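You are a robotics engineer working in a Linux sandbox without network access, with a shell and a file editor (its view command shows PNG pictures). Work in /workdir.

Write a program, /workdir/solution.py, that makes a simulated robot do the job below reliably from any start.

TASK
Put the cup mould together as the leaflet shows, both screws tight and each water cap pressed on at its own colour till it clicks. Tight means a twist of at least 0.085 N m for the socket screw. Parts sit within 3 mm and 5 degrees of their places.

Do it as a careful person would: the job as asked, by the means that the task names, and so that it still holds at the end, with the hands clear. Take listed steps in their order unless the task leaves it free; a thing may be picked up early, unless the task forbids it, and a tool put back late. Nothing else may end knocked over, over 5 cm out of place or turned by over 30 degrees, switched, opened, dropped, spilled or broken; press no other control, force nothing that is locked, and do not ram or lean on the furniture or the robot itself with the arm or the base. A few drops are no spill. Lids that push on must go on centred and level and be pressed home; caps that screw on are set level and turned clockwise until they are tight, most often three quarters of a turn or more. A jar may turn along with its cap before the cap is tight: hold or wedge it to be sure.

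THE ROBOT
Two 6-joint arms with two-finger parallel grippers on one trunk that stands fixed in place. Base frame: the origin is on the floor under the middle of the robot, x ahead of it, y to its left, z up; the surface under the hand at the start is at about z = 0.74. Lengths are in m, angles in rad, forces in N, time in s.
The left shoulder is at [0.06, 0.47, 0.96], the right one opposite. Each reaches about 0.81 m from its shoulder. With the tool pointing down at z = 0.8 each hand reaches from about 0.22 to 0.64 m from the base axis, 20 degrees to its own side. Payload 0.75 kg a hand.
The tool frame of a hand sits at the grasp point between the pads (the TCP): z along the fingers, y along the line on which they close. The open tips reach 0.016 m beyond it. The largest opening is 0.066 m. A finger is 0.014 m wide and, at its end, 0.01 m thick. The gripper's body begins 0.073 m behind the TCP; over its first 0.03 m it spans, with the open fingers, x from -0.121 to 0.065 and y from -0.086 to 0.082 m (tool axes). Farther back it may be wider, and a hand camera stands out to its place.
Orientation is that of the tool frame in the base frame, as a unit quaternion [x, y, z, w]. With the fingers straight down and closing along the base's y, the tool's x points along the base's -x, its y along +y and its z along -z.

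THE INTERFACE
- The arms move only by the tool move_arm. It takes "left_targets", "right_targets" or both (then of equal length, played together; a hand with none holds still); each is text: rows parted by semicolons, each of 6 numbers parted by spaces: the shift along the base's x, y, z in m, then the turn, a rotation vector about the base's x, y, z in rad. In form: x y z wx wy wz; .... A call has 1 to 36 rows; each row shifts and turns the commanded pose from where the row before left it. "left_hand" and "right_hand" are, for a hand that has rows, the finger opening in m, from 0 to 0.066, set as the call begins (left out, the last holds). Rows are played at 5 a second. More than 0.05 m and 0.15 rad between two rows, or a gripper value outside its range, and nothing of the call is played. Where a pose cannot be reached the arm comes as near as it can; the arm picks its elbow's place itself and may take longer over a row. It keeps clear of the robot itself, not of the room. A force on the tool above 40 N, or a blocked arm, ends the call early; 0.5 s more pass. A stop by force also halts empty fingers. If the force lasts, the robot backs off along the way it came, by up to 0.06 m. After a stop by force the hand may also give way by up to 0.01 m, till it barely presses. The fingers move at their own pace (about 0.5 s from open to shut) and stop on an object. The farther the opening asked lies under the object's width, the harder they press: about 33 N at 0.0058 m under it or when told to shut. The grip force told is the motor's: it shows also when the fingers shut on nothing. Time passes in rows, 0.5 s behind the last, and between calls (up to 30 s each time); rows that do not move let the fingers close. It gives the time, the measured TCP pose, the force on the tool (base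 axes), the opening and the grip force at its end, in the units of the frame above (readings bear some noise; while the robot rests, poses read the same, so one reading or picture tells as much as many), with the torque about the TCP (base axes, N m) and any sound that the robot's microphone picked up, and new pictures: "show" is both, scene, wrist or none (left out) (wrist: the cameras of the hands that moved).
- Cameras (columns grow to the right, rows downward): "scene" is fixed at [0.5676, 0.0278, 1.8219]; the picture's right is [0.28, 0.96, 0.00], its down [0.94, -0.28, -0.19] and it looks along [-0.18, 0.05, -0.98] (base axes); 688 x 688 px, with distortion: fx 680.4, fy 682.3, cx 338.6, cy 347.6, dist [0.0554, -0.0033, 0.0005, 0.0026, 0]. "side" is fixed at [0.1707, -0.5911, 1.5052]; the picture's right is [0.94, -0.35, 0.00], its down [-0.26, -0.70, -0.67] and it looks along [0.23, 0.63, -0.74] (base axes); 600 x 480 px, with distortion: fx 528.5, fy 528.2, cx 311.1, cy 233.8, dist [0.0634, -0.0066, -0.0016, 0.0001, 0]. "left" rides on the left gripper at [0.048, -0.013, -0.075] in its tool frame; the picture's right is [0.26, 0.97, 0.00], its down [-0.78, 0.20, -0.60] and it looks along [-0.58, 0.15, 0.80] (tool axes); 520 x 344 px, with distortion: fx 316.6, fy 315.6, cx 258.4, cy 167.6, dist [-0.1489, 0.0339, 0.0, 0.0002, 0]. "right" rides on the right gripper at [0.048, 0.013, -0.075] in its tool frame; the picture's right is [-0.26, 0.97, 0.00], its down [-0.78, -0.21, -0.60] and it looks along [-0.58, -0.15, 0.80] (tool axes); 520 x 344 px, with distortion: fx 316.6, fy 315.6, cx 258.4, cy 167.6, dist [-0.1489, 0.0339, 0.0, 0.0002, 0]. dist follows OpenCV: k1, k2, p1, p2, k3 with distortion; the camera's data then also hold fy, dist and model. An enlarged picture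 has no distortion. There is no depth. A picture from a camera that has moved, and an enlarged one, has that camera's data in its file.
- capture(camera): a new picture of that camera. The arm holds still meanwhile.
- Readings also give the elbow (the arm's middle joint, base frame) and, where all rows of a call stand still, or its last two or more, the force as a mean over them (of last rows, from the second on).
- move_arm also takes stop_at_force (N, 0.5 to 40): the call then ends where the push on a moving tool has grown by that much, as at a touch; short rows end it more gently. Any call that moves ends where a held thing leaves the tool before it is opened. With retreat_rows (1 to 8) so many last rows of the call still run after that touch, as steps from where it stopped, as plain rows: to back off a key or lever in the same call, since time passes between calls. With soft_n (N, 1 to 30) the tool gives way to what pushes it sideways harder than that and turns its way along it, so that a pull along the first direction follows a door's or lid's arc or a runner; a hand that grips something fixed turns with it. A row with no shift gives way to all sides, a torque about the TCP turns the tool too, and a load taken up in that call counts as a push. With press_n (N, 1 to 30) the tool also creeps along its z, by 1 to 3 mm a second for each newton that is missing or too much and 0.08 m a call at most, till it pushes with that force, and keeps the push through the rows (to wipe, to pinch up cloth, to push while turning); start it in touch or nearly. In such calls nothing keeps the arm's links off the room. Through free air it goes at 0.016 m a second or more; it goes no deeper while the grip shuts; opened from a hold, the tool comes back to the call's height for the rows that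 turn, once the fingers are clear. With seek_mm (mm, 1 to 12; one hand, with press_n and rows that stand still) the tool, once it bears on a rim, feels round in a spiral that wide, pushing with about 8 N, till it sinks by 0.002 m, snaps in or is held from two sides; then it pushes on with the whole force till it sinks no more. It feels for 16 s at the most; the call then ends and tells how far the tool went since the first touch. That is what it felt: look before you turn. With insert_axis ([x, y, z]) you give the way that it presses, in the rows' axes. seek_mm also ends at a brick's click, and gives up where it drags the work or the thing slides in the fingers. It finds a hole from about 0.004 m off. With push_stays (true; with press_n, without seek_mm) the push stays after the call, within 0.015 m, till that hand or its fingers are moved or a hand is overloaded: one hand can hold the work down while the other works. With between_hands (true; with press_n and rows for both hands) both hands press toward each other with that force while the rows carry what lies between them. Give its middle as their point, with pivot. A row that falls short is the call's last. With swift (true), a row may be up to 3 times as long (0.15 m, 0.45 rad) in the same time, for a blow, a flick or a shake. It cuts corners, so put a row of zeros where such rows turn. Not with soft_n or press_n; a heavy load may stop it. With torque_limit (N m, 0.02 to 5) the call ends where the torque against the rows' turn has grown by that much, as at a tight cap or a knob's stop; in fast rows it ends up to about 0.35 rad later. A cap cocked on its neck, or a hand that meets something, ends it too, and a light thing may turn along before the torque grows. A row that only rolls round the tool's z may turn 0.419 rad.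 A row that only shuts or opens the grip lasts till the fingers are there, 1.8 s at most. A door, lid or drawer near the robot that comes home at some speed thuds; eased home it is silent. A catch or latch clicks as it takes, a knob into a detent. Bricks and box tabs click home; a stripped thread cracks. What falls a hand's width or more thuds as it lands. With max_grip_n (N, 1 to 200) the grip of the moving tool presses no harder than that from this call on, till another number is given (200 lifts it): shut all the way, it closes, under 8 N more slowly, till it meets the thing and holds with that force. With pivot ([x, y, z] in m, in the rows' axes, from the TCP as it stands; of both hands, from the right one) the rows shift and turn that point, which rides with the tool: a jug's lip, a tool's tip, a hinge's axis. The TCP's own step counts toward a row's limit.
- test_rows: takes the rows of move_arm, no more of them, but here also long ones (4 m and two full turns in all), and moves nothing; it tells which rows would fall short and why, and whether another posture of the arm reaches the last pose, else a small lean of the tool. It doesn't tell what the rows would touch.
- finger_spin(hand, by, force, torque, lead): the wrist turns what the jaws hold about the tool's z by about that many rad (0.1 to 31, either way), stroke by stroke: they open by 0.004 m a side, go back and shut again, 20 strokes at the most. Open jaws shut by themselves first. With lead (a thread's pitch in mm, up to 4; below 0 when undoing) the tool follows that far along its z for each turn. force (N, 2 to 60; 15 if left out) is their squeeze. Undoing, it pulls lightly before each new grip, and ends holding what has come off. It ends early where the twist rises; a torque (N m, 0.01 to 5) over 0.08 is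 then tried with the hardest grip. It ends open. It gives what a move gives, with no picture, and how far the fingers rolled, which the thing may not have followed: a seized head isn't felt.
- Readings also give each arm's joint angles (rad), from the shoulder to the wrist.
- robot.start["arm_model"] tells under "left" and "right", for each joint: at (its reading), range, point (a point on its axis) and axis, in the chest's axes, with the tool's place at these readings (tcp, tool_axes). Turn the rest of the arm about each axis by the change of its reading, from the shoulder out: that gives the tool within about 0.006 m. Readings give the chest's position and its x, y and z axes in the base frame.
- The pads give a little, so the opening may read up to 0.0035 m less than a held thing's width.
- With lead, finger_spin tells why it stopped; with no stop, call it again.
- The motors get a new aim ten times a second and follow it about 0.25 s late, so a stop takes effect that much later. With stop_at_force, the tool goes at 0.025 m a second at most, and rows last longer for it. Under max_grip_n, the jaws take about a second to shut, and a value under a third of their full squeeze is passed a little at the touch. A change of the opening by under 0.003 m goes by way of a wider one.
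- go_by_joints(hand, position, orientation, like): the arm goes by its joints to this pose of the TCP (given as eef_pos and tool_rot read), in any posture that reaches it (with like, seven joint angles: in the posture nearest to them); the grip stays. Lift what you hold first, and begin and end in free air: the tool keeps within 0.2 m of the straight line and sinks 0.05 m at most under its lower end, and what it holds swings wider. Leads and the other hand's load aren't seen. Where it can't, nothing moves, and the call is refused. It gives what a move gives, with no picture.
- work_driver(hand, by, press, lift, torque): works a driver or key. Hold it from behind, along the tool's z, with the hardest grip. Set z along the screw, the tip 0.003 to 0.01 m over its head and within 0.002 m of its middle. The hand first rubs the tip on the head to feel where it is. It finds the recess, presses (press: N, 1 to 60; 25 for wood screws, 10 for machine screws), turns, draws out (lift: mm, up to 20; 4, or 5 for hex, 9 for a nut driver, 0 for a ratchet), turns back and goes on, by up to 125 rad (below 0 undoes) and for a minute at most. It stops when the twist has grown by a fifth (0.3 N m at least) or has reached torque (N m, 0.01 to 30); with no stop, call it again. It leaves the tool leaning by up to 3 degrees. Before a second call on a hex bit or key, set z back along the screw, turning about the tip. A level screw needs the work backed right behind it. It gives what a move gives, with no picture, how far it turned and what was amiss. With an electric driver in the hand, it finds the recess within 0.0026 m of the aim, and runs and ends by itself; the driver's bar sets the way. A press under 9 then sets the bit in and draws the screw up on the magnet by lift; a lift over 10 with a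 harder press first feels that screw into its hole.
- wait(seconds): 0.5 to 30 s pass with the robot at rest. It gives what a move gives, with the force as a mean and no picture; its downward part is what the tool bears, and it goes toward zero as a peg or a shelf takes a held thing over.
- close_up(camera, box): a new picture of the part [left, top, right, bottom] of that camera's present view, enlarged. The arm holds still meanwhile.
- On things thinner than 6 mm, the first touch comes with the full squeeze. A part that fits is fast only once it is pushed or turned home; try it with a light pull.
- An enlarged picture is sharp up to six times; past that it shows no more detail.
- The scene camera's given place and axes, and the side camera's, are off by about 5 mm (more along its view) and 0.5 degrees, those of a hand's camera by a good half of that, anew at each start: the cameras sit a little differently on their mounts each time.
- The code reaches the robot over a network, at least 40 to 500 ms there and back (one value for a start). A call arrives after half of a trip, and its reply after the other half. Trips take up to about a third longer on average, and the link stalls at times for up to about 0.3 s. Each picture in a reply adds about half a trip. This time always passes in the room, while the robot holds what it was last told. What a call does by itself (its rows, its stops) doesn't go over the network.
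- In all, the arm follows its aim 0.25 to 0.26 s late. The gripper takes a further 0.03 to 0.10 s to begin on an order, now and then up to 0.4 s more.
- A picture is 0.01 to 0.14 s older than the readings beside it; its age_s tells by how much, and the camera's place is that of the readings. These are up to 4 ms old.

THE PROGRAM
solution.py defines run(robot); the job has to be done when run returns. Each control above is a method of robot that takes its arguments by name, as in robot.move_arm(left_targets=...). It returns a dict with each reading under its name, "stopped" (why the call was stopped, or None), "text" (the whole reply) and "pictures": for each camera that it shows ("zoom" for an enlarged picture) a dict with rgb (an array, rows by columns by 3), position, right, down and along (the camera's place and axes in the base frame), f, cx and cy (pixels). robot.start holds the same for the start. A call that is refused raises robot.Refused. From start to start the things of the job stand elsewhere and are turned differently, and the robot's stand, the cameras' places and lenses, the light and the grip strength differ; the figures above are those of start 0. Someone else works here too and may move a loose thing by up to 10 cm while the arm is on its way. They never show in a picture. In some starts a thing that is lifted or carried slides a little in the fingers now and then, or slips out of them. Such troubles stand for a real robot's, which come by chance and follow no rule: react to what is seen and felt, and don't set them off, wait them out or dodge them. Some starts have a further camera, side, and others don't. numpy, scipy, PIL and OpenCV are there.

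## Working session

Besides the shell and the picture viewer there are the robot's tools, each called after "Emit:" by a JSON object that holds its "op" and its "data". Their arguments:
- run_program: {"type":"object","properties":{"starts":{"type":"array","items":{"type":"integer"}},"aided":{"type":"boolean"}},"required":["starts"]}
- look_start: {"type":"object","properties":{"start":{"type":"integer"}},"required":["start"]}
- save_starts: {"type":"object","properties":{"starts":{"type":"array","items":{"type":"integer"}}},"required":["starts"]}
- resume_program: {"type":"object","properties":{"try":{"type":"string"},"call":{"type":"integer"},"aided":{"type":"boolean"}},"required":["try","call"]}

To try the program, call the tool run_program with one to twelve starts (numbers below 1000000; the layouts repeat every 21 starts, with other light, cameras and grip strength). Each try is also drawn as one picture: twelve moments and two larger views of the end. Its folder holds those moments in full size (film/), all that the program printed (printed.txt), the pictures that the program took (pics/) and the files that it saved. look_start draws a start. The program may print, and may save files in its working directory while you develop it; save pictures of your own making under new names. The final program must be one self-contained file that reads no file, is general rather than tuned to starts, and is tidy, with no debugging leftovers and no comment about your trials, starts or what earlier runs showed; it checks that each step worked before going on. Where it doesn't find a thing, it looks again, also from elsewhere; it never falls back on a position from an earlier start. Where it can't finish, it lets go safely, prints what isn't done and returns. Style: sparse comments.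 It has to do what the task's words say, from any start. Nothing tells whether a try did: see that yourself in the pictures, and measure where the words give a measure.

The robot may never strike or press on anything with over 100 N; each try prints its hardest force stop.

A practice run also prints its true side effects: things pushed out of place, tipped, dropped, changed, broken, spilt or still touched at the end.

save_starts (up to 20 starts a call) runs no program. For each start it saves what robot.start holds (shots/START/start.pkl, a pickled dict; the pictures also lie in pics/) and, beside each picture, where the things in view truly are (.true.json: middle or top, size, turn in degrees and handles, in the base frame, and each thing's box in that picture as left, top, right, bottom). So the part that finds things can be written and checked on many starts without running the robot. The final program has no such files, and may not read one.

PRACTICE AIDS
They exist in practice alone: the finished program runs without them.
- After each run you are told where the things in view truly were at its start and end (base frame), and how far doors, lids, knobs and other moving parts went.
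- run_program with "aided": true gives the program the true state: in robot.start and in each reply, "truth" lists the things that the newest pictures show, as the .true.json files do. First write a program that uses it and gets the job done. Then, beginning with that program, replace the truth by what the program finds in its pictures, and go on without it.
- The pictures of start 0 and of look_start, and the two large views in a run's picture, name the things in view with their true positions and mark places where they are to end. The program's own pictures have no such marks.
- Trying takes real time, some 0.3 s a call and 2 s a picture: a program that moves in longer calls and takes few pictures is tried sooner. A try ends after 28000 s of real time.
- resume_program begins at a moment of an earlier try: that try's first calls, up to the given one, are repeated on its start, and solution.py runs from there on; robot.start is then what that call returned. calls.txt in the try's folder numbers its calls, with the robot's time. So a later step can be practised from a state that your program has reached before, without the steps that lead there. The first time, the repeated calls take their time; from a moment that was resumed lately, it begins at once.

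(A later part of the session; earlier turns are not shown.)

```bash
cd /workdir; cat src/plan.py src/order.py src/parts.py
```

```text
# For each kind: its width where it is held, the heights over its foot at which the fingertips may end,
# and the top of the band on which they bear (mm).
HOLD = {"core": (30, [22.5], 30), "ring": (38, [2.5], 9), "pillar": (12, [29, 41], 68), "stripper": (52, [2.5], 10),
        "cavity": (52, [12, 16], 28), "insert": (18, [29.8], 38), "runner": (52, [3], 14), "screw": (10, [16, 18.5], 23.5),
        "bush": (24, [15.5], 24.3), "collar": (48, [2.8], 10.8), "red cap": (22, [6], 17.5), "blue cap": (22, [6], 17.5),
        "head": (10, [18.7], 23.5)}
# A plate can also be held by the web between its two big holes.
WEB = {"stripper": 21.4, "cavity": 22.6, "runner": 41.7}
PAD = np.array([(-6.1, 0, 0), (-0.9, 0, 15.3), (9.1, 0, 15.3), (12.1, 0, 0)]) * MM
LEANS = np.radians([0, 8, 15, 22, 29, 36, 41, 46, 50, 54])
LOOK_BACK = 0.055


def block_points(*sections, step):
    """Points on the skin of a body given by its sections, (y, x0, x1, z0, z1) in mm."""
    sections, P = np.array(sections, float), []
    ys = np.linspace(*sections[[0, -1], 0], 2 + int(np.ptp(sections[:, 0]) / step))
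    for y in ys:
        x0, x1, z0, z1 = (np.interp(y, sections[:, 0], c) for c in sections.T[1:])
        xs, zs = (np.linspace(a, b, 2 + int((b - a) / step)) for a, b in ((x0, x1), (z0, z1)))
        P += [(x, y, z) for x in xs for z in zs if x in (x0, x1) or z in (z0, z1) or y in ys[[0, -1]]]
    return np.array(P) * MM


@lru_cache
def hand_points(side, opening, step=7):
    """Points on the hand's skin, in the tool frame: rail, camera, bracket with its strut, wrist and fingers."""
    camera = 13 if side == "right" else -13
    P = [block_points((-84, -21, 21, -104, -75), (-25, -32, 32, -104, -75), (25, -32, 32, -104, -75),
                      (84, -21, 21, -104, -75), step=step),
         block_points((camera - 12, 32, 66, -99, -74), (camera + 12, 32, 66, -99, -74), step=step),
         block_points((-28, -120, -56, -138, -95), (28, -120, -56, -138, -95), step=1.5 * step),
         block_points((-15, -56, -32, -120, -95), (15, -56, -32, -120, -95), step=step),
         block_points((-33, -36, 36, -235, -104), (33, -36, 36, -235, -104), step=2 * step)]
    sections = np.array([(15.3, -0.9, 9.1, 0, 2.5), (-38, -19, 20, 4.5, 25), (-50, -28, 29, 6, 25), (-75, -24, 24, 6, 26)])
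    for z in np.r_[15.3:-8:-0.4 * step, -10:-75:-step]:
        x0, x1, y0, y1 = (np.interp(-z, -sections[:, 0], c) for c in sections.T[1:])
        P.append(np.array([(x, s * (opening / MM / 2 + y), z) for x in np.linspace(x0, x1, 4) for y in (y0, y1)
                           for s in (1, -1)]) * MM)
    return np.vstack(P)


# With `sink`, the fingers are lowered that much farther, or onto whatever lies under them, before they shut.
# With `skew`, they come askew and turn the part straight as they shut.
Hold = namedtuple("Hold", "cost lean tool width openings sink skew", defaults=[0.0, np.eye(4)])


def holds(kind):
    """The ways to hold a part, each with the tool's pose in the part's frame."""
    width, heights, top = HOLD[kind]
    plate = kind in PLATES
    styles = [(0.5 * k, 0, width, height, (14, 9, 6), LEANS) for k, height in enumerate(heights)]
    if plate:
        styles.append((30, np.pi / 2, WEB[kind], top - 7, (10,), LEANS[:5]))
    out = []
    for cost, heading, width, height, margins, leans in styles:
        for lean, shift in product(leans, (0,) if plate else (0, -0.002, 0.002, -0.0035, 0.0035)):
            R = tool_rot(0, lean)
            T = pose(R, [shift - R[0] @ PINCH, 0, height * MM - (PAD @ R[2]).min()])
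            x, _, z = apply(T, PAD[::-1]).T
            bearing = top * MM - np.interp(0, np.maximum.accumulate(x), z)
            if bearing > 0.0028:
                out.append(Hold(cost + 5 * lean ** 2 + (shift / 0.0022) ** 2 + (0.004 / bearing) ** 2, lean,
                                pose(rz(heading)) @ T, width * MM, [(width + m) * MM for m in margins]))
    return out


def hold_at(cost, lean, x, z, width):
    R = tool_rot(0, lean)
    return Hold(cost, lean, pose(R, np.array([x, 0, z]) * MM - R @ PINCH), width * MM, [(width + m) * MM for m in (14, 9, 6)])


def side_holds(kind):
    """The ways to hold a plate from any of its four long sides."""
    plate, out = SHAPES[kind][0], []
    for quarters, lean in product(range(4), np.radians(np.arange(-45, 64, 9))):
        width, height = np.roll((2 * plate.hi[1], plate.hi[2]), quarters)
        R = tool_rot(0, lean)
        for depth in {min(height - 0.003, d) for d in (0.011, 0.018)}:
            tool = inv(rolled(kind, quarters)) @ pose(R, [-R[0] @ PINCH, 0, height - depth - (PAD @ R[2]).min()])
            if plate.gap(apply(tool, hand_points("left", width + 0.004))).min() > 0.0015:
                out.append(Hold(25 * (abs(lean) - 0.75) ** 2 + 0.02 / depth, lean, tool, width, [width + m * MM for m in (14, 9, 6)]))
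    return out


def flank(kind):
    """The radii and the rising heights of a round part's outer side, in mm."""
    profile = SHAPES[kind][0].profile / MM
    radii, heights = profile[:profile[:, 1].argmax() + 1].T
    return radii, heights + 1e-6 * np.arange(len(heights))


def straddles(kind, tool, opening):
    x, y, z = apply(tool, hand_points("left", opening, 3)).T / MM
    return all(np.hypot(x, y) > np.interp(z, *flank(kind)[::-1], 0, 0))


def nips():
    """Ways to catch a screw's head in the corners of the pads: standing close behind a wall, or lying on the table."""
    for lean, sink in product(np.radians(np.arange(12, 55, 6)), (0.005, 0.008, 0.011)):
        R = tool_rot(0, lean)
        yield Hold(10 + 1000 * sink, lean, pose(R, (0.003 + 0.3 * sink, 0, 0.0145 + sink) - R @ PAD[2]), 0.01, [0.019, 0.016], sink)
    for side, lean, angle in product((1, -1), np.radians(np.arange(36, 145, 9)), np.radians(np.arange(-84, 85, 12))):
        beyond = (side * (PAD - PINCH) @ tool_rot(0, side * lean)[0]).max() / MM
        hold = hold_at(3 + 40 * angle ** 2, side * lean, side * (3.2 - beyond), 20.5, 10)
        skew = pose(rot((angle, 0, 0)), (20.5 - 8.5 * np.sin(angle) ** 4) * MM * UP) @ pose(p=-20.5 * MM * UP)
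        openings = [o for o in np.arange(0.04, 0.015, -0.004) if straddles("screw", skew @ hold.tool, o - 0.005)][-2:]
        if openings:
            yield hold._replace(openings=openings, skew=skew)


@lru_cache
def loose_holds(kind):
    """All manner of ways to hold a part, across it or from end to end, so as to lay it down anew."""
    if kind in PLATES:
        return side_holds(kind)
    (radii, heights), out = flank(kind), list(nips()) if kind == "screw" else []
    for low, high, taper in zip(heights, heights[1:], np.abs(np.diff(radii))):
        if high - low > 5 + 4 * taper:
            stations = np.linspace(low + 2.5, high - 2.5, min(int((high - low) / 8) + 1, 4)) if high - low > 8 else [(low + high) / 2]
            for z, lean, depth in product(stations, np.radians(np.arange(-180, 180, 12)), (1.5, -1)):
                radius = np.interp(z, heights, radii)
                hold = hold_at(0.3 * (1.5 - depth) + 8 / radius + taper, lean, depth * np.sin(lean), z, 2 * radius)
                out += [hold] * straddles(kind, hold.tool, hold.width + 0.0015)
    if radii[0] == 0 and heights[-1] < 56:
        for side, depth in product((1, -1), (-1, 1.5)):
            hold = hold_at(6, 0, 0, -depth, heights[-1])
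            out.append(hold._replace(tool=pose(rot((side * np.pi / 2, 0, 0)), heights[-1] / 2 * MM * UP) @ hold.tool,
                                     openings=[min(opening, OPEN) for opening in hold.openings]))
    return out


def set_downs(kind):
    """The postures in which a part may be set down, each with a cost."""
    if kind in PLATES:
        return [(0, np.eye(4)), *((20, on_end(kind, s)) for s in (1, -1)), *((40, rolled(kind, q)) for q in (1, 2, 3))]
    rests = [] if kind in ("ring", "collar") else [T for T in SHAPES[kind][0].rests() if T[2, 2] > -0.3]
    return [(0, np.eye(4))] + [(20, pose(rz(yaw)) @ T) for T in rests for yaw in np.arange(6) * np.pi / 3]


HOLDS = {kind: holds(kind) for kind in HOLD}
HOLDS["key"] = [hold_at(5 * lean ** 2, lean, 1.5, KEY - 10, 16) for lean in np.radians(np.arange(0, 67, 6))]
END_HOLDS = [hold_at(0, lean, -27, KEY - 10, 16) for lean in np.radians([48, 54, 60])]


def yaw_of(T):
    return np.arctan2(T[1, 0], T[0, 0])


def upright(yaw, foot):
    return pose(rz(yaw), foot)


CELL, FAR, UNIT = 0.003, 0.018, 0.00015
CORNER, CELLS = np.array([0.1, -0.75, TABLE - 0.006]), (270, 500, 92)


def in_units(gaps):
    return (np.clip(gaps, -FAR, FAR) / UNIT).round().astype(np.int8)


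@lru_cache(60)
def imprint(solid, place):
    T = np.reshape(place, (4, 4))
    P = apply(T, solid.skin)
    lo, hi = (np.clip((p - CORNER) / CELL, 0, CELLS).astype(int) for p in (P.min(0) - FAR, P.max(0) + FAR + CELL))
    box = tuple(map(slice, lo, hi))
    cells = CORNER + CELL * np.mgrid[box].reshape(3, -1).T
    return box, in_units(solid.gap(apply(inv(T), cells)).reshape(hi - lo))


class Room:
    """How far each place over the table lies from the nearest thing, up to FAR."""

    def __init__(self, bodies):
        self.bodies = bodies
        self.field = np.empty(CELLS, np.int8)
        self.field[:] = in_units(CORNER[2] - TABLE + CELL * np.arange(CELLS[2]))
        for solids, T in bodies:
            for box, gaps in (imprint(s, tuple(T.flat)) for s in solids):
                np.minimum(self.field[box], gaps, out=self.field[box])

    def gap(self, P):
        return UNIT * map_coordinates(self.field, np.moveaxis((P - CORNER) / CELL, -1, 0), float, order=1, mode="nearest")

    def rise(self, kind, place):
        """How far a part must be lifted to pass over what stands near it."""
        reach, foot = np.linalg.norm(SHAPES[kind][0].hi[:2]) + 0.03, apply(place, SHAPES[kind][-1].skin)[:, 2].min()
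        P = np.vstack([apply(T, s.skin) for solids, T in self.bodies for s in solids if solids is not SHAPES["leaflet"]])
        return max(P[np.hypot(*(P - place[:3, 3])[:, :2].T) < reach, 2].max(initial=0) + 0.01 - foot, 0.025)


# `turn` is about the part's own axis. The empty hand comes or goes by `back` along its fingers;
# `way` is the lift and the way back with the part.
Stance = namedtuple("Stance", "cost turn opening back way")
Plan = namedtuple("Plan", "cost arm hold take put")
NO_STANCE = Stance(np.inf, np.eye(4), OPEN, 0, (0, 0))
NO_PLAN = Plan(np.inf, None, None, None, None)
LOW_WAYS = [(0.005, 0.06), (0.02, 0.06), (0.005, 0.1), (0.02, 0.1), (0.005, 0.14)]


def strain(arm, poses):
    """A cost for an elbow that is nearly straight and a wrist that is little bent or far rolled."""
    q = arm.joints(poses)
    cost = (np.maximum(0.95 - q[..., 2], 0) / 0.3) ** 2 + (np.maximum(0.55 - q[..., 4], 0) / 0.2) ** 2 + q[..., 5] ** 2 / 3
    return np.where(arm.reaches(poses), cost, np.inf)


def crowding(room, P):
    """A cost for how near points come to things or, less so, to the table; infinite where they touch."""
    height, gaps = P[..., 2] - TABLE, room.gap(P)
    table = np.where(gaps > height - 0.0002, 0.003, 0)
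    nearest = (gaps + table).min(-1)
    cost = np.maximum(0.01 / np.maximum(nearest + 0.001, 1e-4) - 0.6, 0) ** 2
    return np.where((nearest > 0.0004) & (height.min(-1) > 0.0012), cost, np.inf)


def good_enough(choices, rate):
    """The cost and the best of the choices, which are rated in turn till one is good; later ones cost more."""
    best = (np.inf, choices[0])
    for k, choice in enumerate(choices):
        if best[0] > 1.5 * k + 0.5 or k == 0:
            best = min(best, (rate(choice) + 1.5 * k, choice), key=first)
    return best


def turns(kind, T, mould):
    """The turns about a part's own axis that make no matter, with a cost for each."""
    if kind == "key":
        offs = np.radians(np.tile(np.arange(-21, 22, 7), 2))
        return offs + np.repeat([0, np.pi], 7), 20 * offs ** 2
    if kind in PLATES:
        return np.array([0, np.pi]), 0
    return (yaw_of(mould) - yaw_of(T)) * (abs(T[2, 2]) > 0.99) + np.radians(np.arange(0, 360, 7.5)), 0


class Stances:
    """The ways for one hand to take a part from T, or to put it there."""

    def __init__(self, room, arm, kind, T, taking, holds=None):
        self.room, self.arm, self.kind, self.holds, self.known = room, arm, kind, holds or HOLDS[kind], {}
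        rise = room.rise(kind, T)
        self.ways = [(rise, 0.0)] + (LOW_WAYS if taking else [])
        angles, extra = turns(kind, T, room.bodies[0][1])
        self.turns = np.array([pose(rz(a)) for a in angles])
        self.skews = [hold.skew if taking else np.eye(4) for hold in self.holds]
        tools = T @ self.turns @ (np.array(self.skews) @ [hold.tool for hold in self.holds])[:, None]
        costs = extra + 40 * tools[..., 2, 1] ** 2 + [[3 * arm.mishaps[kind, hold.lean]] for hold in self.holds]
        high = tools.copy()
        high[..., 2, 3] = TRAVEL + 0.03
        fit = (tools[..., 2, 2] < -0.38) & (np.abs(tools[..., 2, 1]) < 0.55) & (arm.joints(high)[..., 4] > LOWEST[4])
        costs[~fit], T = np.inf, tools[fit]
        costs[fit] += strain(arm, np.array([T, raised(T, 0.025 if taking else rise), backed(T, LOOK_BACK)])).max(0)
        self.tools, self.costs, self.bounds = tools, costs, costs.copy()
        for h, hold in enumerate(self.holds):
            fit = costs[h] < np.inf
            if fit.any():
                P = apply_each(tools[h, fit], hand_points(arm.side, hold.openings[-1], 30))
                self.bounds[h, fit] += crowding(room, P)

    def best(self, h):
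        """The best stance with hold h."""
        if h not in self.known:
            best = NO_STANCE
            for y in np.argsort(self.bounds[h])[:12]:
                if self.bounds[h, y] < best.cost - 0.5:
                    best = min(best, self.closely(h, y, best.cost - self.costs[h, y]), key=first)
            self.known[h] = best
        return self.known[h]

    def least(self):
        """The cost of the best hold and stance."""
        costs, best = np.array([hold.cost for hold in self.holds]), np.inf
        bounds = costs + self.bounds.min(1)
        for h in np.argsort(bounds):
            if bounds[h] < 0.8 * best - 1:
                best = min(best, costs[h] + self.best(h).cost)
        return best

    def rate(self, poses, P):
        poses = np.array(poses)
        return crowding(self.room, apply_each(poses, P).reshape(-1, 3)) if self.arm.reaches(poses).all() else np.inf

    def closely(self, h, y, limit):
        arm, hold, tool = self.arm, self.holds[h], self.tools[h, y]
        skin = apply(inv(hold.tool), np.vstack([s.skin for s in SHAPES[self.kind]]))

        def loaded(way):
            poses = arm.way_up(tool, *way)
            free = len(spaced(way[0])) - 1
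            part = self.room.gap(apply_each(np.array(poses[free:]), skin)).min()
            return self.rate(poses[1:], hand_points(arm.side, hold.width)) if part > 0.0025 else np.inf

        near = [backed(tool, d) for d in (0, 0.012, 0.03)]
        cost, opening = good_enough(hold.openings, lambda o: self.rate(near, hand_points(arm.side, o)))
< truncated lines 298-391 >
...hing not in self.times:
            x, y, _ = apply(inv(self.world.one("base").T), thing.middle)
            hemmed_in = abs(x) < 0.085 and 0 < y < RACK_BEHIND[1, 3]
            extra, growth = (3, 0.4 if hemmed_in else 0.08) if thing.kind == "screw" else (DETOUR, 0)
            own, costs = STAGE[thing.kind], {}
            for k in range(own, stage - 1, -1):
                if k == own or costs[own] > extra + 2:
                    costs[k] = extra * (k < own) + self.take_cost(thing, self.foreseen(k, thing)) * (1 + growth * k)
            self.times[thing] = min(costs, key=costs.get, default=own)
            log("   time for", thing.kind, {k: round(c) if c < 1e9 else c for k, c in costs.items()}) if len(costs) > 1 else 0  #D
        return self.times[thing]

    def direct(self, thing, goal, bodies):
        """The best plan to carry the part to its goal, and the cost of doing so directly or by a detour."""
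        takes, puts = self.stances(bodies, thing.kind, thing.T, True), self.stances(bodies, thing.kind, goal, False)
        plan = NO_PLAN
        for pair in zip(takes, puts):
            plan = carry(*pair, plan)
        if plan.cost < DETOUR:
            return plan, plan.cost
        return plan, min(plan.cost, DETOUR + min(s.least() for s in takes) + 1.5 * min(s.least() for s in puts))

    def spots(self, kind, bodies, arms, distance=0.54, crosswise=False):
        """Free places on the table, those first that are roomy and handy for these arms."""
        if kind == "key":
            return [upright(yaw, p) for p in self.world.rack_holes() for yaw in np.arange(6) * np.pi / 6]
        points = np.array([(x, y, TABLE) for x in np.arange(*AREA[:, 0], 0.02) for y in np.arange(*AREA[:, 1], 0.02)])
        yaws = np.radians(np.arange(0, 180, 30)) if kind in PLATES else [0]
        poses = np.array([upright(yaw, p) for p in points for yaw in yaws])
        skin = SHAPES[kind][0].skin
        P = apply_each(poses, skin[::1 + len(skin) // 60])
        inside = np.all([(P[..., :2] @ side[:2]).max(1) < -side[2] for side in self.table], 0)
        poses, clear = poses[inside], gap(P[inside], bodies, 0.08).min(1)
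        costs = ((0.08 - clear) / 0.025) ** 2
        for arm in arms:
            d = (poses[:, :3, 3] - SHOULDER[arm.side]) * (1, 1, 0)
            costs += ((np.linalg.norm(d, axis=1) - distance) / 0.09) ** 2
            if kind in PLATES:
                costs += 2 * (1 - ((d * poses[:, :3, int(crosswise)]).sum(1) ** 2 / (d * d).sum(1)))
        out = []
        for T in poses[np.argsort(costs)][clear[np.argsort(costs)] > 0.012]:
            if all(np.linalg.norm((T - U)[:3, 3]) > 0.035 or abs(wrap(yaw_of(T) - yaw_of(U))) > 0.6 for U in out):
                out.append(T)
                if len(out) == 12:
                    break
        return out

    def detour(self, thing, goal):
        """The best move to a spot from which the part can be taken to its goal when its time comes."""
        kind, best, least = thing.kind, None, np.inf
        now, then = self.world.bodies(thing), self.foreseen(STAGE[kind], thing)
        room, later = Room(now), Room(then)
        for takes, puts in product(self.stances(now, kind, thing.T, True), self.stances(then, kind, goal, False)):
            bound = takes.least() + 1.5 * puts.least()
            for spot in self.spots(kind, now, (takes.arm, puts.arm)) if bound < least else ():
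                if bound + 4 < least:
                    plan = carry(takes, Stances(room, takes.arm, kind, spot, False))
                    if plan.cost < least:
                        cost = plan.cost + carry(Stances(later, puts.arm, kind, spot, True), puts).cost
                        if cost < least:
                            best, least = Move(thing, plan, spot, False), cost
        return best

    def lay_anew(self, thing):
        """A move that sets a round part down, by any hold that will do, where the usual holds can take it."""
        kind, bodies, best, least = thing.kind, self.world.bodies(thing), None, np.inf
        room, later, holds = Room(bodies), Room(self.foreseen(STAGE[kind], thing)), loose_holds(kind)
        for arm in self.arms:
            takes = Stances(room, arm, kind, thing.T, True, holds)
            bound = takes.least()
            for (extra, posture), spot in product(set_downs(kind), self.spots(kind, bodies, [arm], 0.44)[:8]):
                if bound + extra + 10 < least:
                    T = spot @ posture
                    then = extra + Stances(later, arm, kind, T, True).least()
                    if bound + then < least:
                        plan = carry(takes, Stances(room, arm, kind, T, False, holds))
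                        if plan.cost + then < least:
                            best, least = Move(thing, plan, T, False), plan.cost + then
        return best

    def turn_over(self, thing):
        """A move that lays a plate the right way up or, failing that, leads there: it goes by way of standing on end."""
        kind, bodies = thing.kind, self.world.bodies(thing)
        room, holds = Room(bodies), loose_holds(kind)
        spots = {arm: self.spots(kind, bodies, [arm], 0.47, True) for arm in self.arms}

        def best_move(arm, T, extra, count):
            takes, best = Stances(room, arm, kind, T, True, holds), (np.inf, None)
            for goal in (spot @ posture for spot in spots[arm][:count] for cost, posture in set_downs(kind) if cost == extra):
                plan = carry(takes, Stances(room, arm, kind, goal, False, holds)) if takes.bounds.min() < np.inf else NO_PLAN
                if plan.cost + extra < best[0]:
                    then = best_move(arm, goal, extra - 20, 3)[0] if extra else 0
                    best = min(best, (plan.cost + then, Move(thing, plan, goal, False)), key=first)
            return best

        for extra in (0, 20, 40):
            move = min((best_move(arm, thing.T, extra, 12 - extra // 5) for arm in self.arms), key=first)[1]
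            if move:
                return move

    def aside(self, thing):
        move = next(filter(None, (self.detour(thing, goal) for goal in self.goals(thing.kind))), None)
        dear = thing.round and (move is None or move.plan.cost > 2 * DETOUR)
        return dear and self.lay_anew(thing) or move

    def next_move(self, stage):
        kind = STEPS[stage].kind
        for thing in self.waiting():
            if thing.overturned and self.laid.count(thing) < 6:
                self.laid.append(thing)
                move = self.turn_over(thing)
                if move:
                    return move
            if thing.kind != kind and self.time_for(thing, stage) <= stage:
                self.times[thing] = STAGE[thing.kind]
                move = self.aside(thing)
                if move:
                    return move
        things, goals, options = self.waiting(kind), self.goals(kind), []
        for (i, thing), (j, goal) in product(enumerate(things), enumerate(goals)):
            plan, cost = self.direct(thing, goal, self.world.bodies(thing))
            then = 0
            if cost < np.inf and len(things) == len(goals) == 2:
                then = self.direct(things[1 - i], goals[1 - j], [*self.world.bodies(*things), (thing.solids, goal)])[1]
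            options.append((cost + min(then, 500), cost, Move(thing, plan, goal, True)))
        for _, cost, move in sorted(options, key=first):
            if move.thing.round and cost > (2 if move.thing.fallen else 4) * DETOUR and move.thing not in self.laid:
                self.laid.append(move.thing)
                move = self.lay_anew(move.thing) or move
                if not move.final:
                    return move
            detour = self.detour(move.thing, move.goal) if cost < move.plan.cost else None
            if detour or move.plan.cost < np.inf:
                return detour or move
        for thing, other in product(things, self.waiting()):
            if 0 < np.linalg.norm(other.middle - thing.middle) < 0.15:
                move = self.take_cost(thing, self.world.bodies(thing, other)) < np.inf and self.aside(other)
                if move:
                    return move
        raise Trouble(f"no way to reach the {kind}" if things else f"the {kind} is not in sight")

    def refuge(self, arm):
        """A stance and a spot for setting down what the hand holds."""
        kind, bodies = arm.load.kind, self.world.bodies(arm.load)
        room, found = Room(bodies), []
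        for (extra, posture), (k, spot) in product(set_downs(kind), enumerate(self.spots(kind, bodies, [arm]))):
            stance = Stances(room, arm, kind, spot @ posture, False, [arm.hold]).best(0)
            found.append((stance.cost + extra + 0.3 * k, stance, spot @ posture))
        if not found or min(found, key=first)[0] == np.inf:
            raise Trouble(f"no room to set the {kind} down")
        return min(found, key=first)[1:]

    def strokes(self, screw):
        """The arm, hold and falling headings that give the longest stroke with a good bite on the screw's head."""
        room, foot = Room(self.world.bodies(screw)), [*screw.T[:2, 3], TABLE + SCREW_HOME]
        found = [(*stroke(room, arm, hold, foot, 7.5, 45, 180), arm, hold) for arm, hold in product(self.arms, HOLDS["head"])]
        cost, yaws, arm, hold = min(found, key=first)
        if cost == np.inf:
            raise Trouble("no way to turn the screw")
        return arm, hold, yaws

    def key_stroke(self, arm, hold, screw):
        room = Room(self.world.bodies(self.world.one("key")))
        return stroke(room, arm, hold, [*screw.T[:2, 3], TABLE + SCREW_HOME + SCREW], 2.5, 70, 110)

    def key_plans(self, screws):
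        """The plan to take the key from its holder and, if the other hand must work it, the plan to take it over."""
        key, best = self.world.one("key"), (np.inf,)
        room = Room(self.world.bodies(key))
        for arm, other in (self.arms, self.arms[::-1]):
            takes = Stances(room, arm, "key", key.T, True)
            ends = Stances(room, other, "key", key.T, True, END_HOLDS)
            for h, hold in enumerate(takes.holds):
                cost = sum(self.key_stroke(arm, hold, screw)[0] for screw in screws)
                if cost < best[0]:
                    take = takes.best(h)
                    best = min(best, (cost + take.cost, Plan(0, arm, hold, take, take), None), key=first)
                for e, end in enumerate(END_HOLDS):
                    fetch = ends.best(e)
                    if hold.lean + end.lean > 1.75 and cost + fetch.cost + DETOUR < best[0]:
                        best = (cost + fetch.cost + DETOUR, Plan(0, other, end, fetch, fetch), (arm, hold))
        if best[0] == np.inf:
            raise Trouble("no way to work the key")
        return best[1:]

    def meeting(self, giver, taker, hold):
        """The key's pose, in the giver's terms, in which the two hands meet at most ease."""
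        heading, height = -np.sign(SHOULDER[giver.side][1]) * np.pi / 2, TRAVEL + 0.036 - giver.hold.tool[2, 3]
        places = grid((X, 0.1, 0.025), (Y, 0.1, 0.025)) + (0.38, 0, height)
        poses = np.array([upright(heading + turn, p) for p in places for turn in (-0.3, -0.15, 0, 0.15, 0.3)])
        tools = ((giver, poses @ giver.hold.tool), (taker, poses @ HALF_TURN @ hold.tool))
        return poses[sum(strain(arm, T) + strain(arm, backed(T, LOOK_BACK)) for arm, T in tools).argmin()]
SCREW_HOLE = (57, 17)
NIPPLE = (112, -36)
KEY, KEY_FOOT, HOLDER = 108, 4, 45
MASS = {"stripper": 0.15, "cavity": 0.4, "runner": 0.25}
SHEET = [(-210, 0, 10), (210, 0, 10), (210, 145, 267), (-210, 145, 267)]
SHAPES = {
    "core": [Turned(solid((10.8, 0), (12, 1.2), (12, 20), (15, 20), (15, 30), (14, 30), (10.8, 52), (9, 54)))],
    "ring": [Turned([(16.5, 0), (17.9, 0), (19, 1.1), (19, 8.9), (17.9, 10), (16.5, 10), (15.4, 8.9), (15.4, 1.1),
                     (16.5, 0)])],
    "pillar": [Turned(solid((4.5, 0), (6, 1.5), (6, 68), (4.5, 70)))],
    "insert": [Turned(solid((17.7, 0), (19, 1.3), (19, 27.3), (18.5, 27.8), (9, 27.8), (9, 38), (7.5, 40)))],
    "screw": [Turned(solid((2.3, 0), (3, 0.7), (3, 18), (5, 18), (5, 23.5), (4.5, 24)), [(3.3, 24)])],
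    "bush": [Turned(solid((4.9, 0), (6, 1.1), (6, 13.5), (12, 13.5), (12, 24.3), (10.8, 25.5)), [(2.9, 25.5)])],
    "collar": [Turned([(13.6, 0), (22.8, 0), (24, 1.2), (24, 10.8), (22.8, 12), (13.6, 12), (12.4, 10.8), (12.4, 1.2),
                       (13.6, 0)])],
    **dict.fromkeys(("red cap", "blue cap"), [Turned(solid((10.9, 0), (10.9, 17.5), (9.5, 17.5), (9.5, 23.6), (6.5, 27)))]),
    "stripper": [slab(170, 52, 0, 10, pair(72, 0, 13.5) + pair(30, 0, 39.6))],
    "cavity": [slab(170, 52, 0, 28, pair(72, 0, 12.9) + pair(30, 0, 38.4) + pair(*SCREW_HOLE, 5.8))],
    "runner": [slab(170, 52, 0, 14, pair(72, 0, 12.8) + pair(30, 0, 19.3) + pair(*SCREW_HOLE, 6.7) + [(0, 0, 12.4)])],
    "base": [slab(180, 64, 12, 32, pair(72, 0, 12.4) + pair(30, 0, 24.4), foot=False),
             bevelled(269.6, 115.8, 0, 12.15, 1.1, [(s * NIPPLE[0], NIPPLE[1], 33.9) for s in (1, -1)]),
             *[Turned(solid((4.45, 12), (4.45, 27), (3.4, 28)), at=(s * NIPPLE[0], NIPPLE[1], 0)) for s in (1, -1)],
             *[Turned(solid((4.55, 13.9), (2, 14)), at=(s * x, y, 0)) for s in (1, -1)
               for x, y in ((120, 44), (60, -47))]],
    "rack": [slab(230, 28, 2.5, 26, [(-100, 0, 13.8), (-55, 0, 13.8), (-10, 0, 13.6), (35, 0, 7.2), (75, 0, 7.2)],
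                  foot=False), slab(254, 28, 0, 2.5, foot=False)],
    "holder": [slab(32, 32, 3, HOLDER, [(0, 0, 8)]), slab(56, 32, 0, 3, marks=pair(21.4, 0, 7), foot=False)],
    "key": [pebble((80.2, 16, 20), KEY - 10, 3.75), smooth([*hexagon(4.85, 0)[1:], *hexagon(4.85, KEY - 20)[1:]])],
    "leaflet": [Hull(SHEET + [(x, 150, 0) for x, _, _ in SHEET[:2]] + [(x, -4, 0) for x, _, _ in SHEET[:2]],
                     sides(SHEET))],
}
THREADED = [Turned(SHAPES["screw"][0].profile / MM, [(3.3, 24), *((3, z) for z in np.arange(1.5, 17, 2.2))])]
SOCKET = [socket(5.2, 20.4, 24, 6.6)]


def fingers(opening, margin=0.0):
    """Both fingers in the tool frame; with a margin they only serve to hide things."""
    out = []
    for s in (1, -1):
        def rim(x0, x1, y0, y1, z):
            corners = ((x1 + margin, y0 - margin), (x0 - margin, y0 - margin), (x0 - margin, y1 + margin),
                       (x1 + margin, y1 + margin))
            return [np.array((x, s * (opening / MM / 2 + y), z)) for x, y in corners]
        tip, mid = rim(-0.9, 9.1, 0, 1.3, 15.3 + margin), rim(-19, 19.6, 4.7, 24.7, -38)
        lines = [(a, a + (b - a) * k) for a, b, k in zip(tip, mid, (0.8, 1, 0.1, 0.6))] + [tip[:2]]
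        out.append(Hull(tip + mid, lines))
        if margin:
            out.append(Hull(mid + rim(-25, 26, 5.5, 24, -44) + rim(-28, 29, 6, 24, -50) + rim(-28, 29, 6, 24, -58)
                            + rim(-22, 22, 6, 26, -75)))
    return out
```

```bash
cd /workdir; sed -n 290,330p src/plan.py; sed -n 1,62p src/order.py; cat src/kin.py
```

```text
        def loaded(way):
            poses = arm.way_up(tool, *way)
            free = len(spaced(way[0])) - 1
            part = self.room.gap(apply_each(np.array(poses[free:]), skin)).min()
            return self.rate(poses[1:], hand_points(arm.side, hold.width)) if part > 0.0025 else np.inf

        near = [backed(tool, d) for d in (0, 0.012, 0.03)]
        cost, opening = good_enough(hold.openings, lambda o: self.rate(near, hand_points(arm.side, o)))
        if cost >= limit:
            return NO_STANCE
        far, back = good_enough((LOOK_BACK, 0.1, 0.14),
                                lambda d: self.rate(arm.way_up(tool, 0, d)[3:], hand_points(arm.side, opening)))
        if far >= limit:
            return NO_STANCE
        out, way = good_enough(self.ways, loaded)
        return Stance(self.costs[h, y] + max(cost, far, out), self.turns[y] @ self.skews[h], opening, back, way)


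def carry(takes, puts, best=NO_PLAN):
    """The best plan that joins the two, if it beats the one given."""
    bounds = np.array([hold.cost for hold in takes.holds]) + takes.bounds.min(1) + 1.5 * puts.bounds.min(1)
    for h in np.argsort(bounds):
        if bounds[h] < 0.85 * best.cost - 0.5 and takes.best(h).cost < np.inf:
            hold, take, put = takes.holds[h], takes.best(h), puts.best(h)
            best = min(best, Plan(hold.cost + take.cost + 1.5 * put.cost, takes.arm, hold, take, put), key=first)
    return best


def stroke(room, arm, hold, foot, step, least, most):
    """The cost and the falling headings of the best stroke about the upright through foot; its sizes are in degrees."""
    yaws, best = np.radians(np.arange(360, -360, -step)), (np.inf, None)
    tools = np.array([upright(yaw, foot) for yaw in yaws]) @ hold.tool
    strains = strain(arm, np.array([tools, raised(tools, 0.02)])).max(0)
    fit = strains < 4
    if fit.any():
        P = hand_points(arm.side, hold.openings[0], 14)
        fit[fit] = room.gap(apply_each(tools[fit], P[P[:, 2] < 0])).min(1) > 0.005
    for n in range(round(least / step), round(most / step) + 1, 2):
        for i in np.flatnonzero(np.convolve(fit, np.ones(n + 1), "valid") > n):
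            best = min(best, (hold.cost + 300 / (n * step) + strains[i:i + n + 1].mean(), yaws[i:i + n + 1]), key=first)
    return best


# In the leaflet's order: the part, its places (mm, the mould's axes), the height of its foot there,
# and the height at which it meets a rim on the way down.
Step = namedtuple("Step", "kind places foot rim")
STEPS = [Step("core", [(30, 0), (-30, 0)], 12, 32),
         Step("ring", [(30, 0), (-30, 0)], 32, 54),
         Step("pillar", [(72, 0), (-72, 0)], 12, 32),
         Step("stripper", [(0, 0)], 32, 82),
         Step("cavity", [(0, 0)], 42, 82),
         Step("insert", [(30, 0), (-30, 0)], 42, 70),
         Step("runner", [(0, 0)], 70, 82),
         Step("screw", [(57, 17), (-57, -17)], 70, 84),
         Step("bush", [(0, 0)], 70.5, 84),
         Step("collar", [(0, 0)], 84, 96),
         Step("red cap", [(112, -36)], 12, 28),
         Step("blue cap", [(-112, -36)], 12, 28)]
STAGE = {step.kind: k for k, step in enumerate(STEPS)}
SCREW_HOME, SCREW = 0.066, 0.024
DETOUR = 30
Move = namedtuple("Move", "thing plan goal final")


class Planner:
    """Chooses the next move: a part into the mould, or to a handier spot on the table."""

    def __init__(self, world, arms):
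        self.world, self.arms, self.times, self.laid = world, arms, {}, []
        feet = np.vstack([apply(t.T, s.skin) for t in world.things if t.kind != "leaflet" for s in t.solids])
        self.table = ConvexHull(feet[:, :2]).equations

    def waiting(self, kind=None):
        return [t for t in self.world.things if t.loose and not t.placed and kind in (None, t.kind)]

    def goals(self, kind):
        """The places for this kind that are still empty."""
        step, side = STEPS[STAGE[kind]], (self.world.red_side if "cap" in kind else 1, 1)
        goals = [self.world.one("base").T @ pose(p=np.r_[np.multiply(place, side), step.foot] * MM) for place in step.places]
        filled = [t.T[:2, 3] for t in self.world.things if t.placed and t.kind == kind]
        return [G for G in goals if all(np.linalg.norm(p - G[:2, 3]) > 0.01 for p in filled)]

    def foreseen(self, stage, *but):
        """The bodies as they will stand when that step begins."""
        stay = [t.body for t in self.world.things if t not in but and (t.placed or STAGE.get(t.kind, stage) >= stage)]
        return stay + [(SHAPES[step.kind], G) for step in STEPS[:stage] for G in self.goals(step.kind)]

    def stances(self, bodies, kind, T, taking):
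        room = Room(bodies)
        return [Stances(room, arm, kind, T, taking) for arm in self.arms]

    def take_cost(self, thing, bodies):
        """The cost of taking the part by a usual hold or, where that is dear, by any."""
        room = Room(bodies)
        cost = min(Stances(room, arm, thing.kind, thing.T, True).least() for arm in self.arms)
        for arm in self.arms if thing.round and cost > 2 * DETOUR else ():
            cost = min(cost, DETOUR + Stances(room, arm, thing.kind, thing.T, True, loose_holds(thing.kind)).least())
        return cost

    def time_for(self, thing, stage):
        """The step at which the part is best picked up: the growing mould may bar the way to it, or to where it falls."""
        if thing not in self.times:
            x, y, _ = apply(inv(self.world.one("base").T), thing.middle)

UP = np.array([0.0, 0.0, 1.0])
SHOULDER = {"left": np.array([0.06, 0.47, 0.96]), "right": np.array([0.06, -0.47, 0.96])}
JOINT_SIGN = {"left": np.array([-1, 1, 1, -1, 1, -1]), "right": np.ones(6)}
ELBOW = np.array([0.05955, 0.0, 0.3])
FOREARM, HAND = 0.3, 0.1997


def first(pair):
    return pair[0]


def rot(v):
    return Rotation.from_rotvec(np.asarray(v, float)).as_matrix()


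def rotvec(R):
    return Rotation.from_matrix(R).as_rotvec()


def rz(a):
    c, s = np.cos(a), np.sin(a)
    return np.array([[c, -s, 0], [s, c, 0], [0, 0, 1.0]])


def ry(a):
    c, s = np.cos(a), np.sin(a)
    return np.array([[c, 0, s], [0, 1.0, 0], [-s, 0, c]])


def pose(R=np.eye(3), p=(0, 0, 0)):
    T = np.eye(4)
    T[:3, :3], T[:3, 3] = R, p
    return T


def inv(T):
    return pose(T[:3, :3].T, -T[:3, :3].T @ T[:3, 3])


def apply(T, X):
    return np.asarray(X) @ T[:3, :3].T + T[:3, 3]


def apply_each(poses, X):
    return X @ np.swapaxes(poses[..., :3, :3], -1, -2) + poses[..., None, :3, 3]


def wrap(a):
    return (a + np.pi) % (2 * np.pi) - np.pi


def chain(side, q):
    """Tool pose, and a point on and the direction of each joint axis."""
    p, R = SHOULDER[side], np.eye(3)
    points, axes = [], []
    links = (None, ELBOW, FOREARM * UP, None, None, HAND * UP)
    for j, link in enumerate(links):
        pitch = j in (1, 2, 4)
        points.append(p)
        axes.append(R[:, 1 if pitch else 2])
        R = R @ (ry if pitch else rz)(q[j])
        if link is not None:
            p = p + R @ link
    return pose(R, p), np.array(points), np.array(axes)


def fk(side, q):
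    return chain(side, q)[0]


def jacobian(side, q):
    T, points, axes = chain(side, q)
    return np.vstack([np.cross(axes, T[:3, 3] - points).T, axes.T])


def wrist(side, T):
    return T[..., :3, 3] - HAND * T[..., :3, 2] - SHOULDER[side]


def ik(side, T):
    """The joint angles for a pose, or for each in an array of poses."""
    x, y, z = np.moveaxis(wrist(side, T), -1, 0)
    upper, bend = np.linalg.norm(ELBOW), np.arctan2(ELBOW[0], ELBOW[2])
    e = np.arccos(np.clip((x * x + y * y + z * z - upper ** 2 - FOREARM ** 2) / (2 * upper * FOREARM), -1, 1))
    q0 = np.arctan2(y, x)
    q1 = np.arctan2(np.hypot(x, y), z) - np.arctan2(FOREARM * np.sin(e), upper + FOREARM * np.cos(e)) - bend
    q2 = e + bend
    c0, s0, c, s = np.cos(q0), np.sin(q0), np.cos(q1 + q2), np.sin(q1 + q2)
    forearm = np.array([(c0 * c, s0 * c, -s), (-s0, c0, 0 * c), (c0 * s, s0 * s, c)])
    M = np.einsum("ij...,...jk->ik...", forearm, T[..., :3, :3])
    return np.stack([q0, q1, q2, np.arctan2(M[1, 2], M[0, 2]), np.arccos(np.clip(M[2, 2], -1, 1)),
                     np.arctan2(M[2, 1], -M[2, 0])], -1)


def tool_rot(heading, lean=0.0):
    """Fingers down, the hand camera looking toward heading, the fingers leaning out that way."""
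    return rz(heading) @ ry(np.pi - lean)
```

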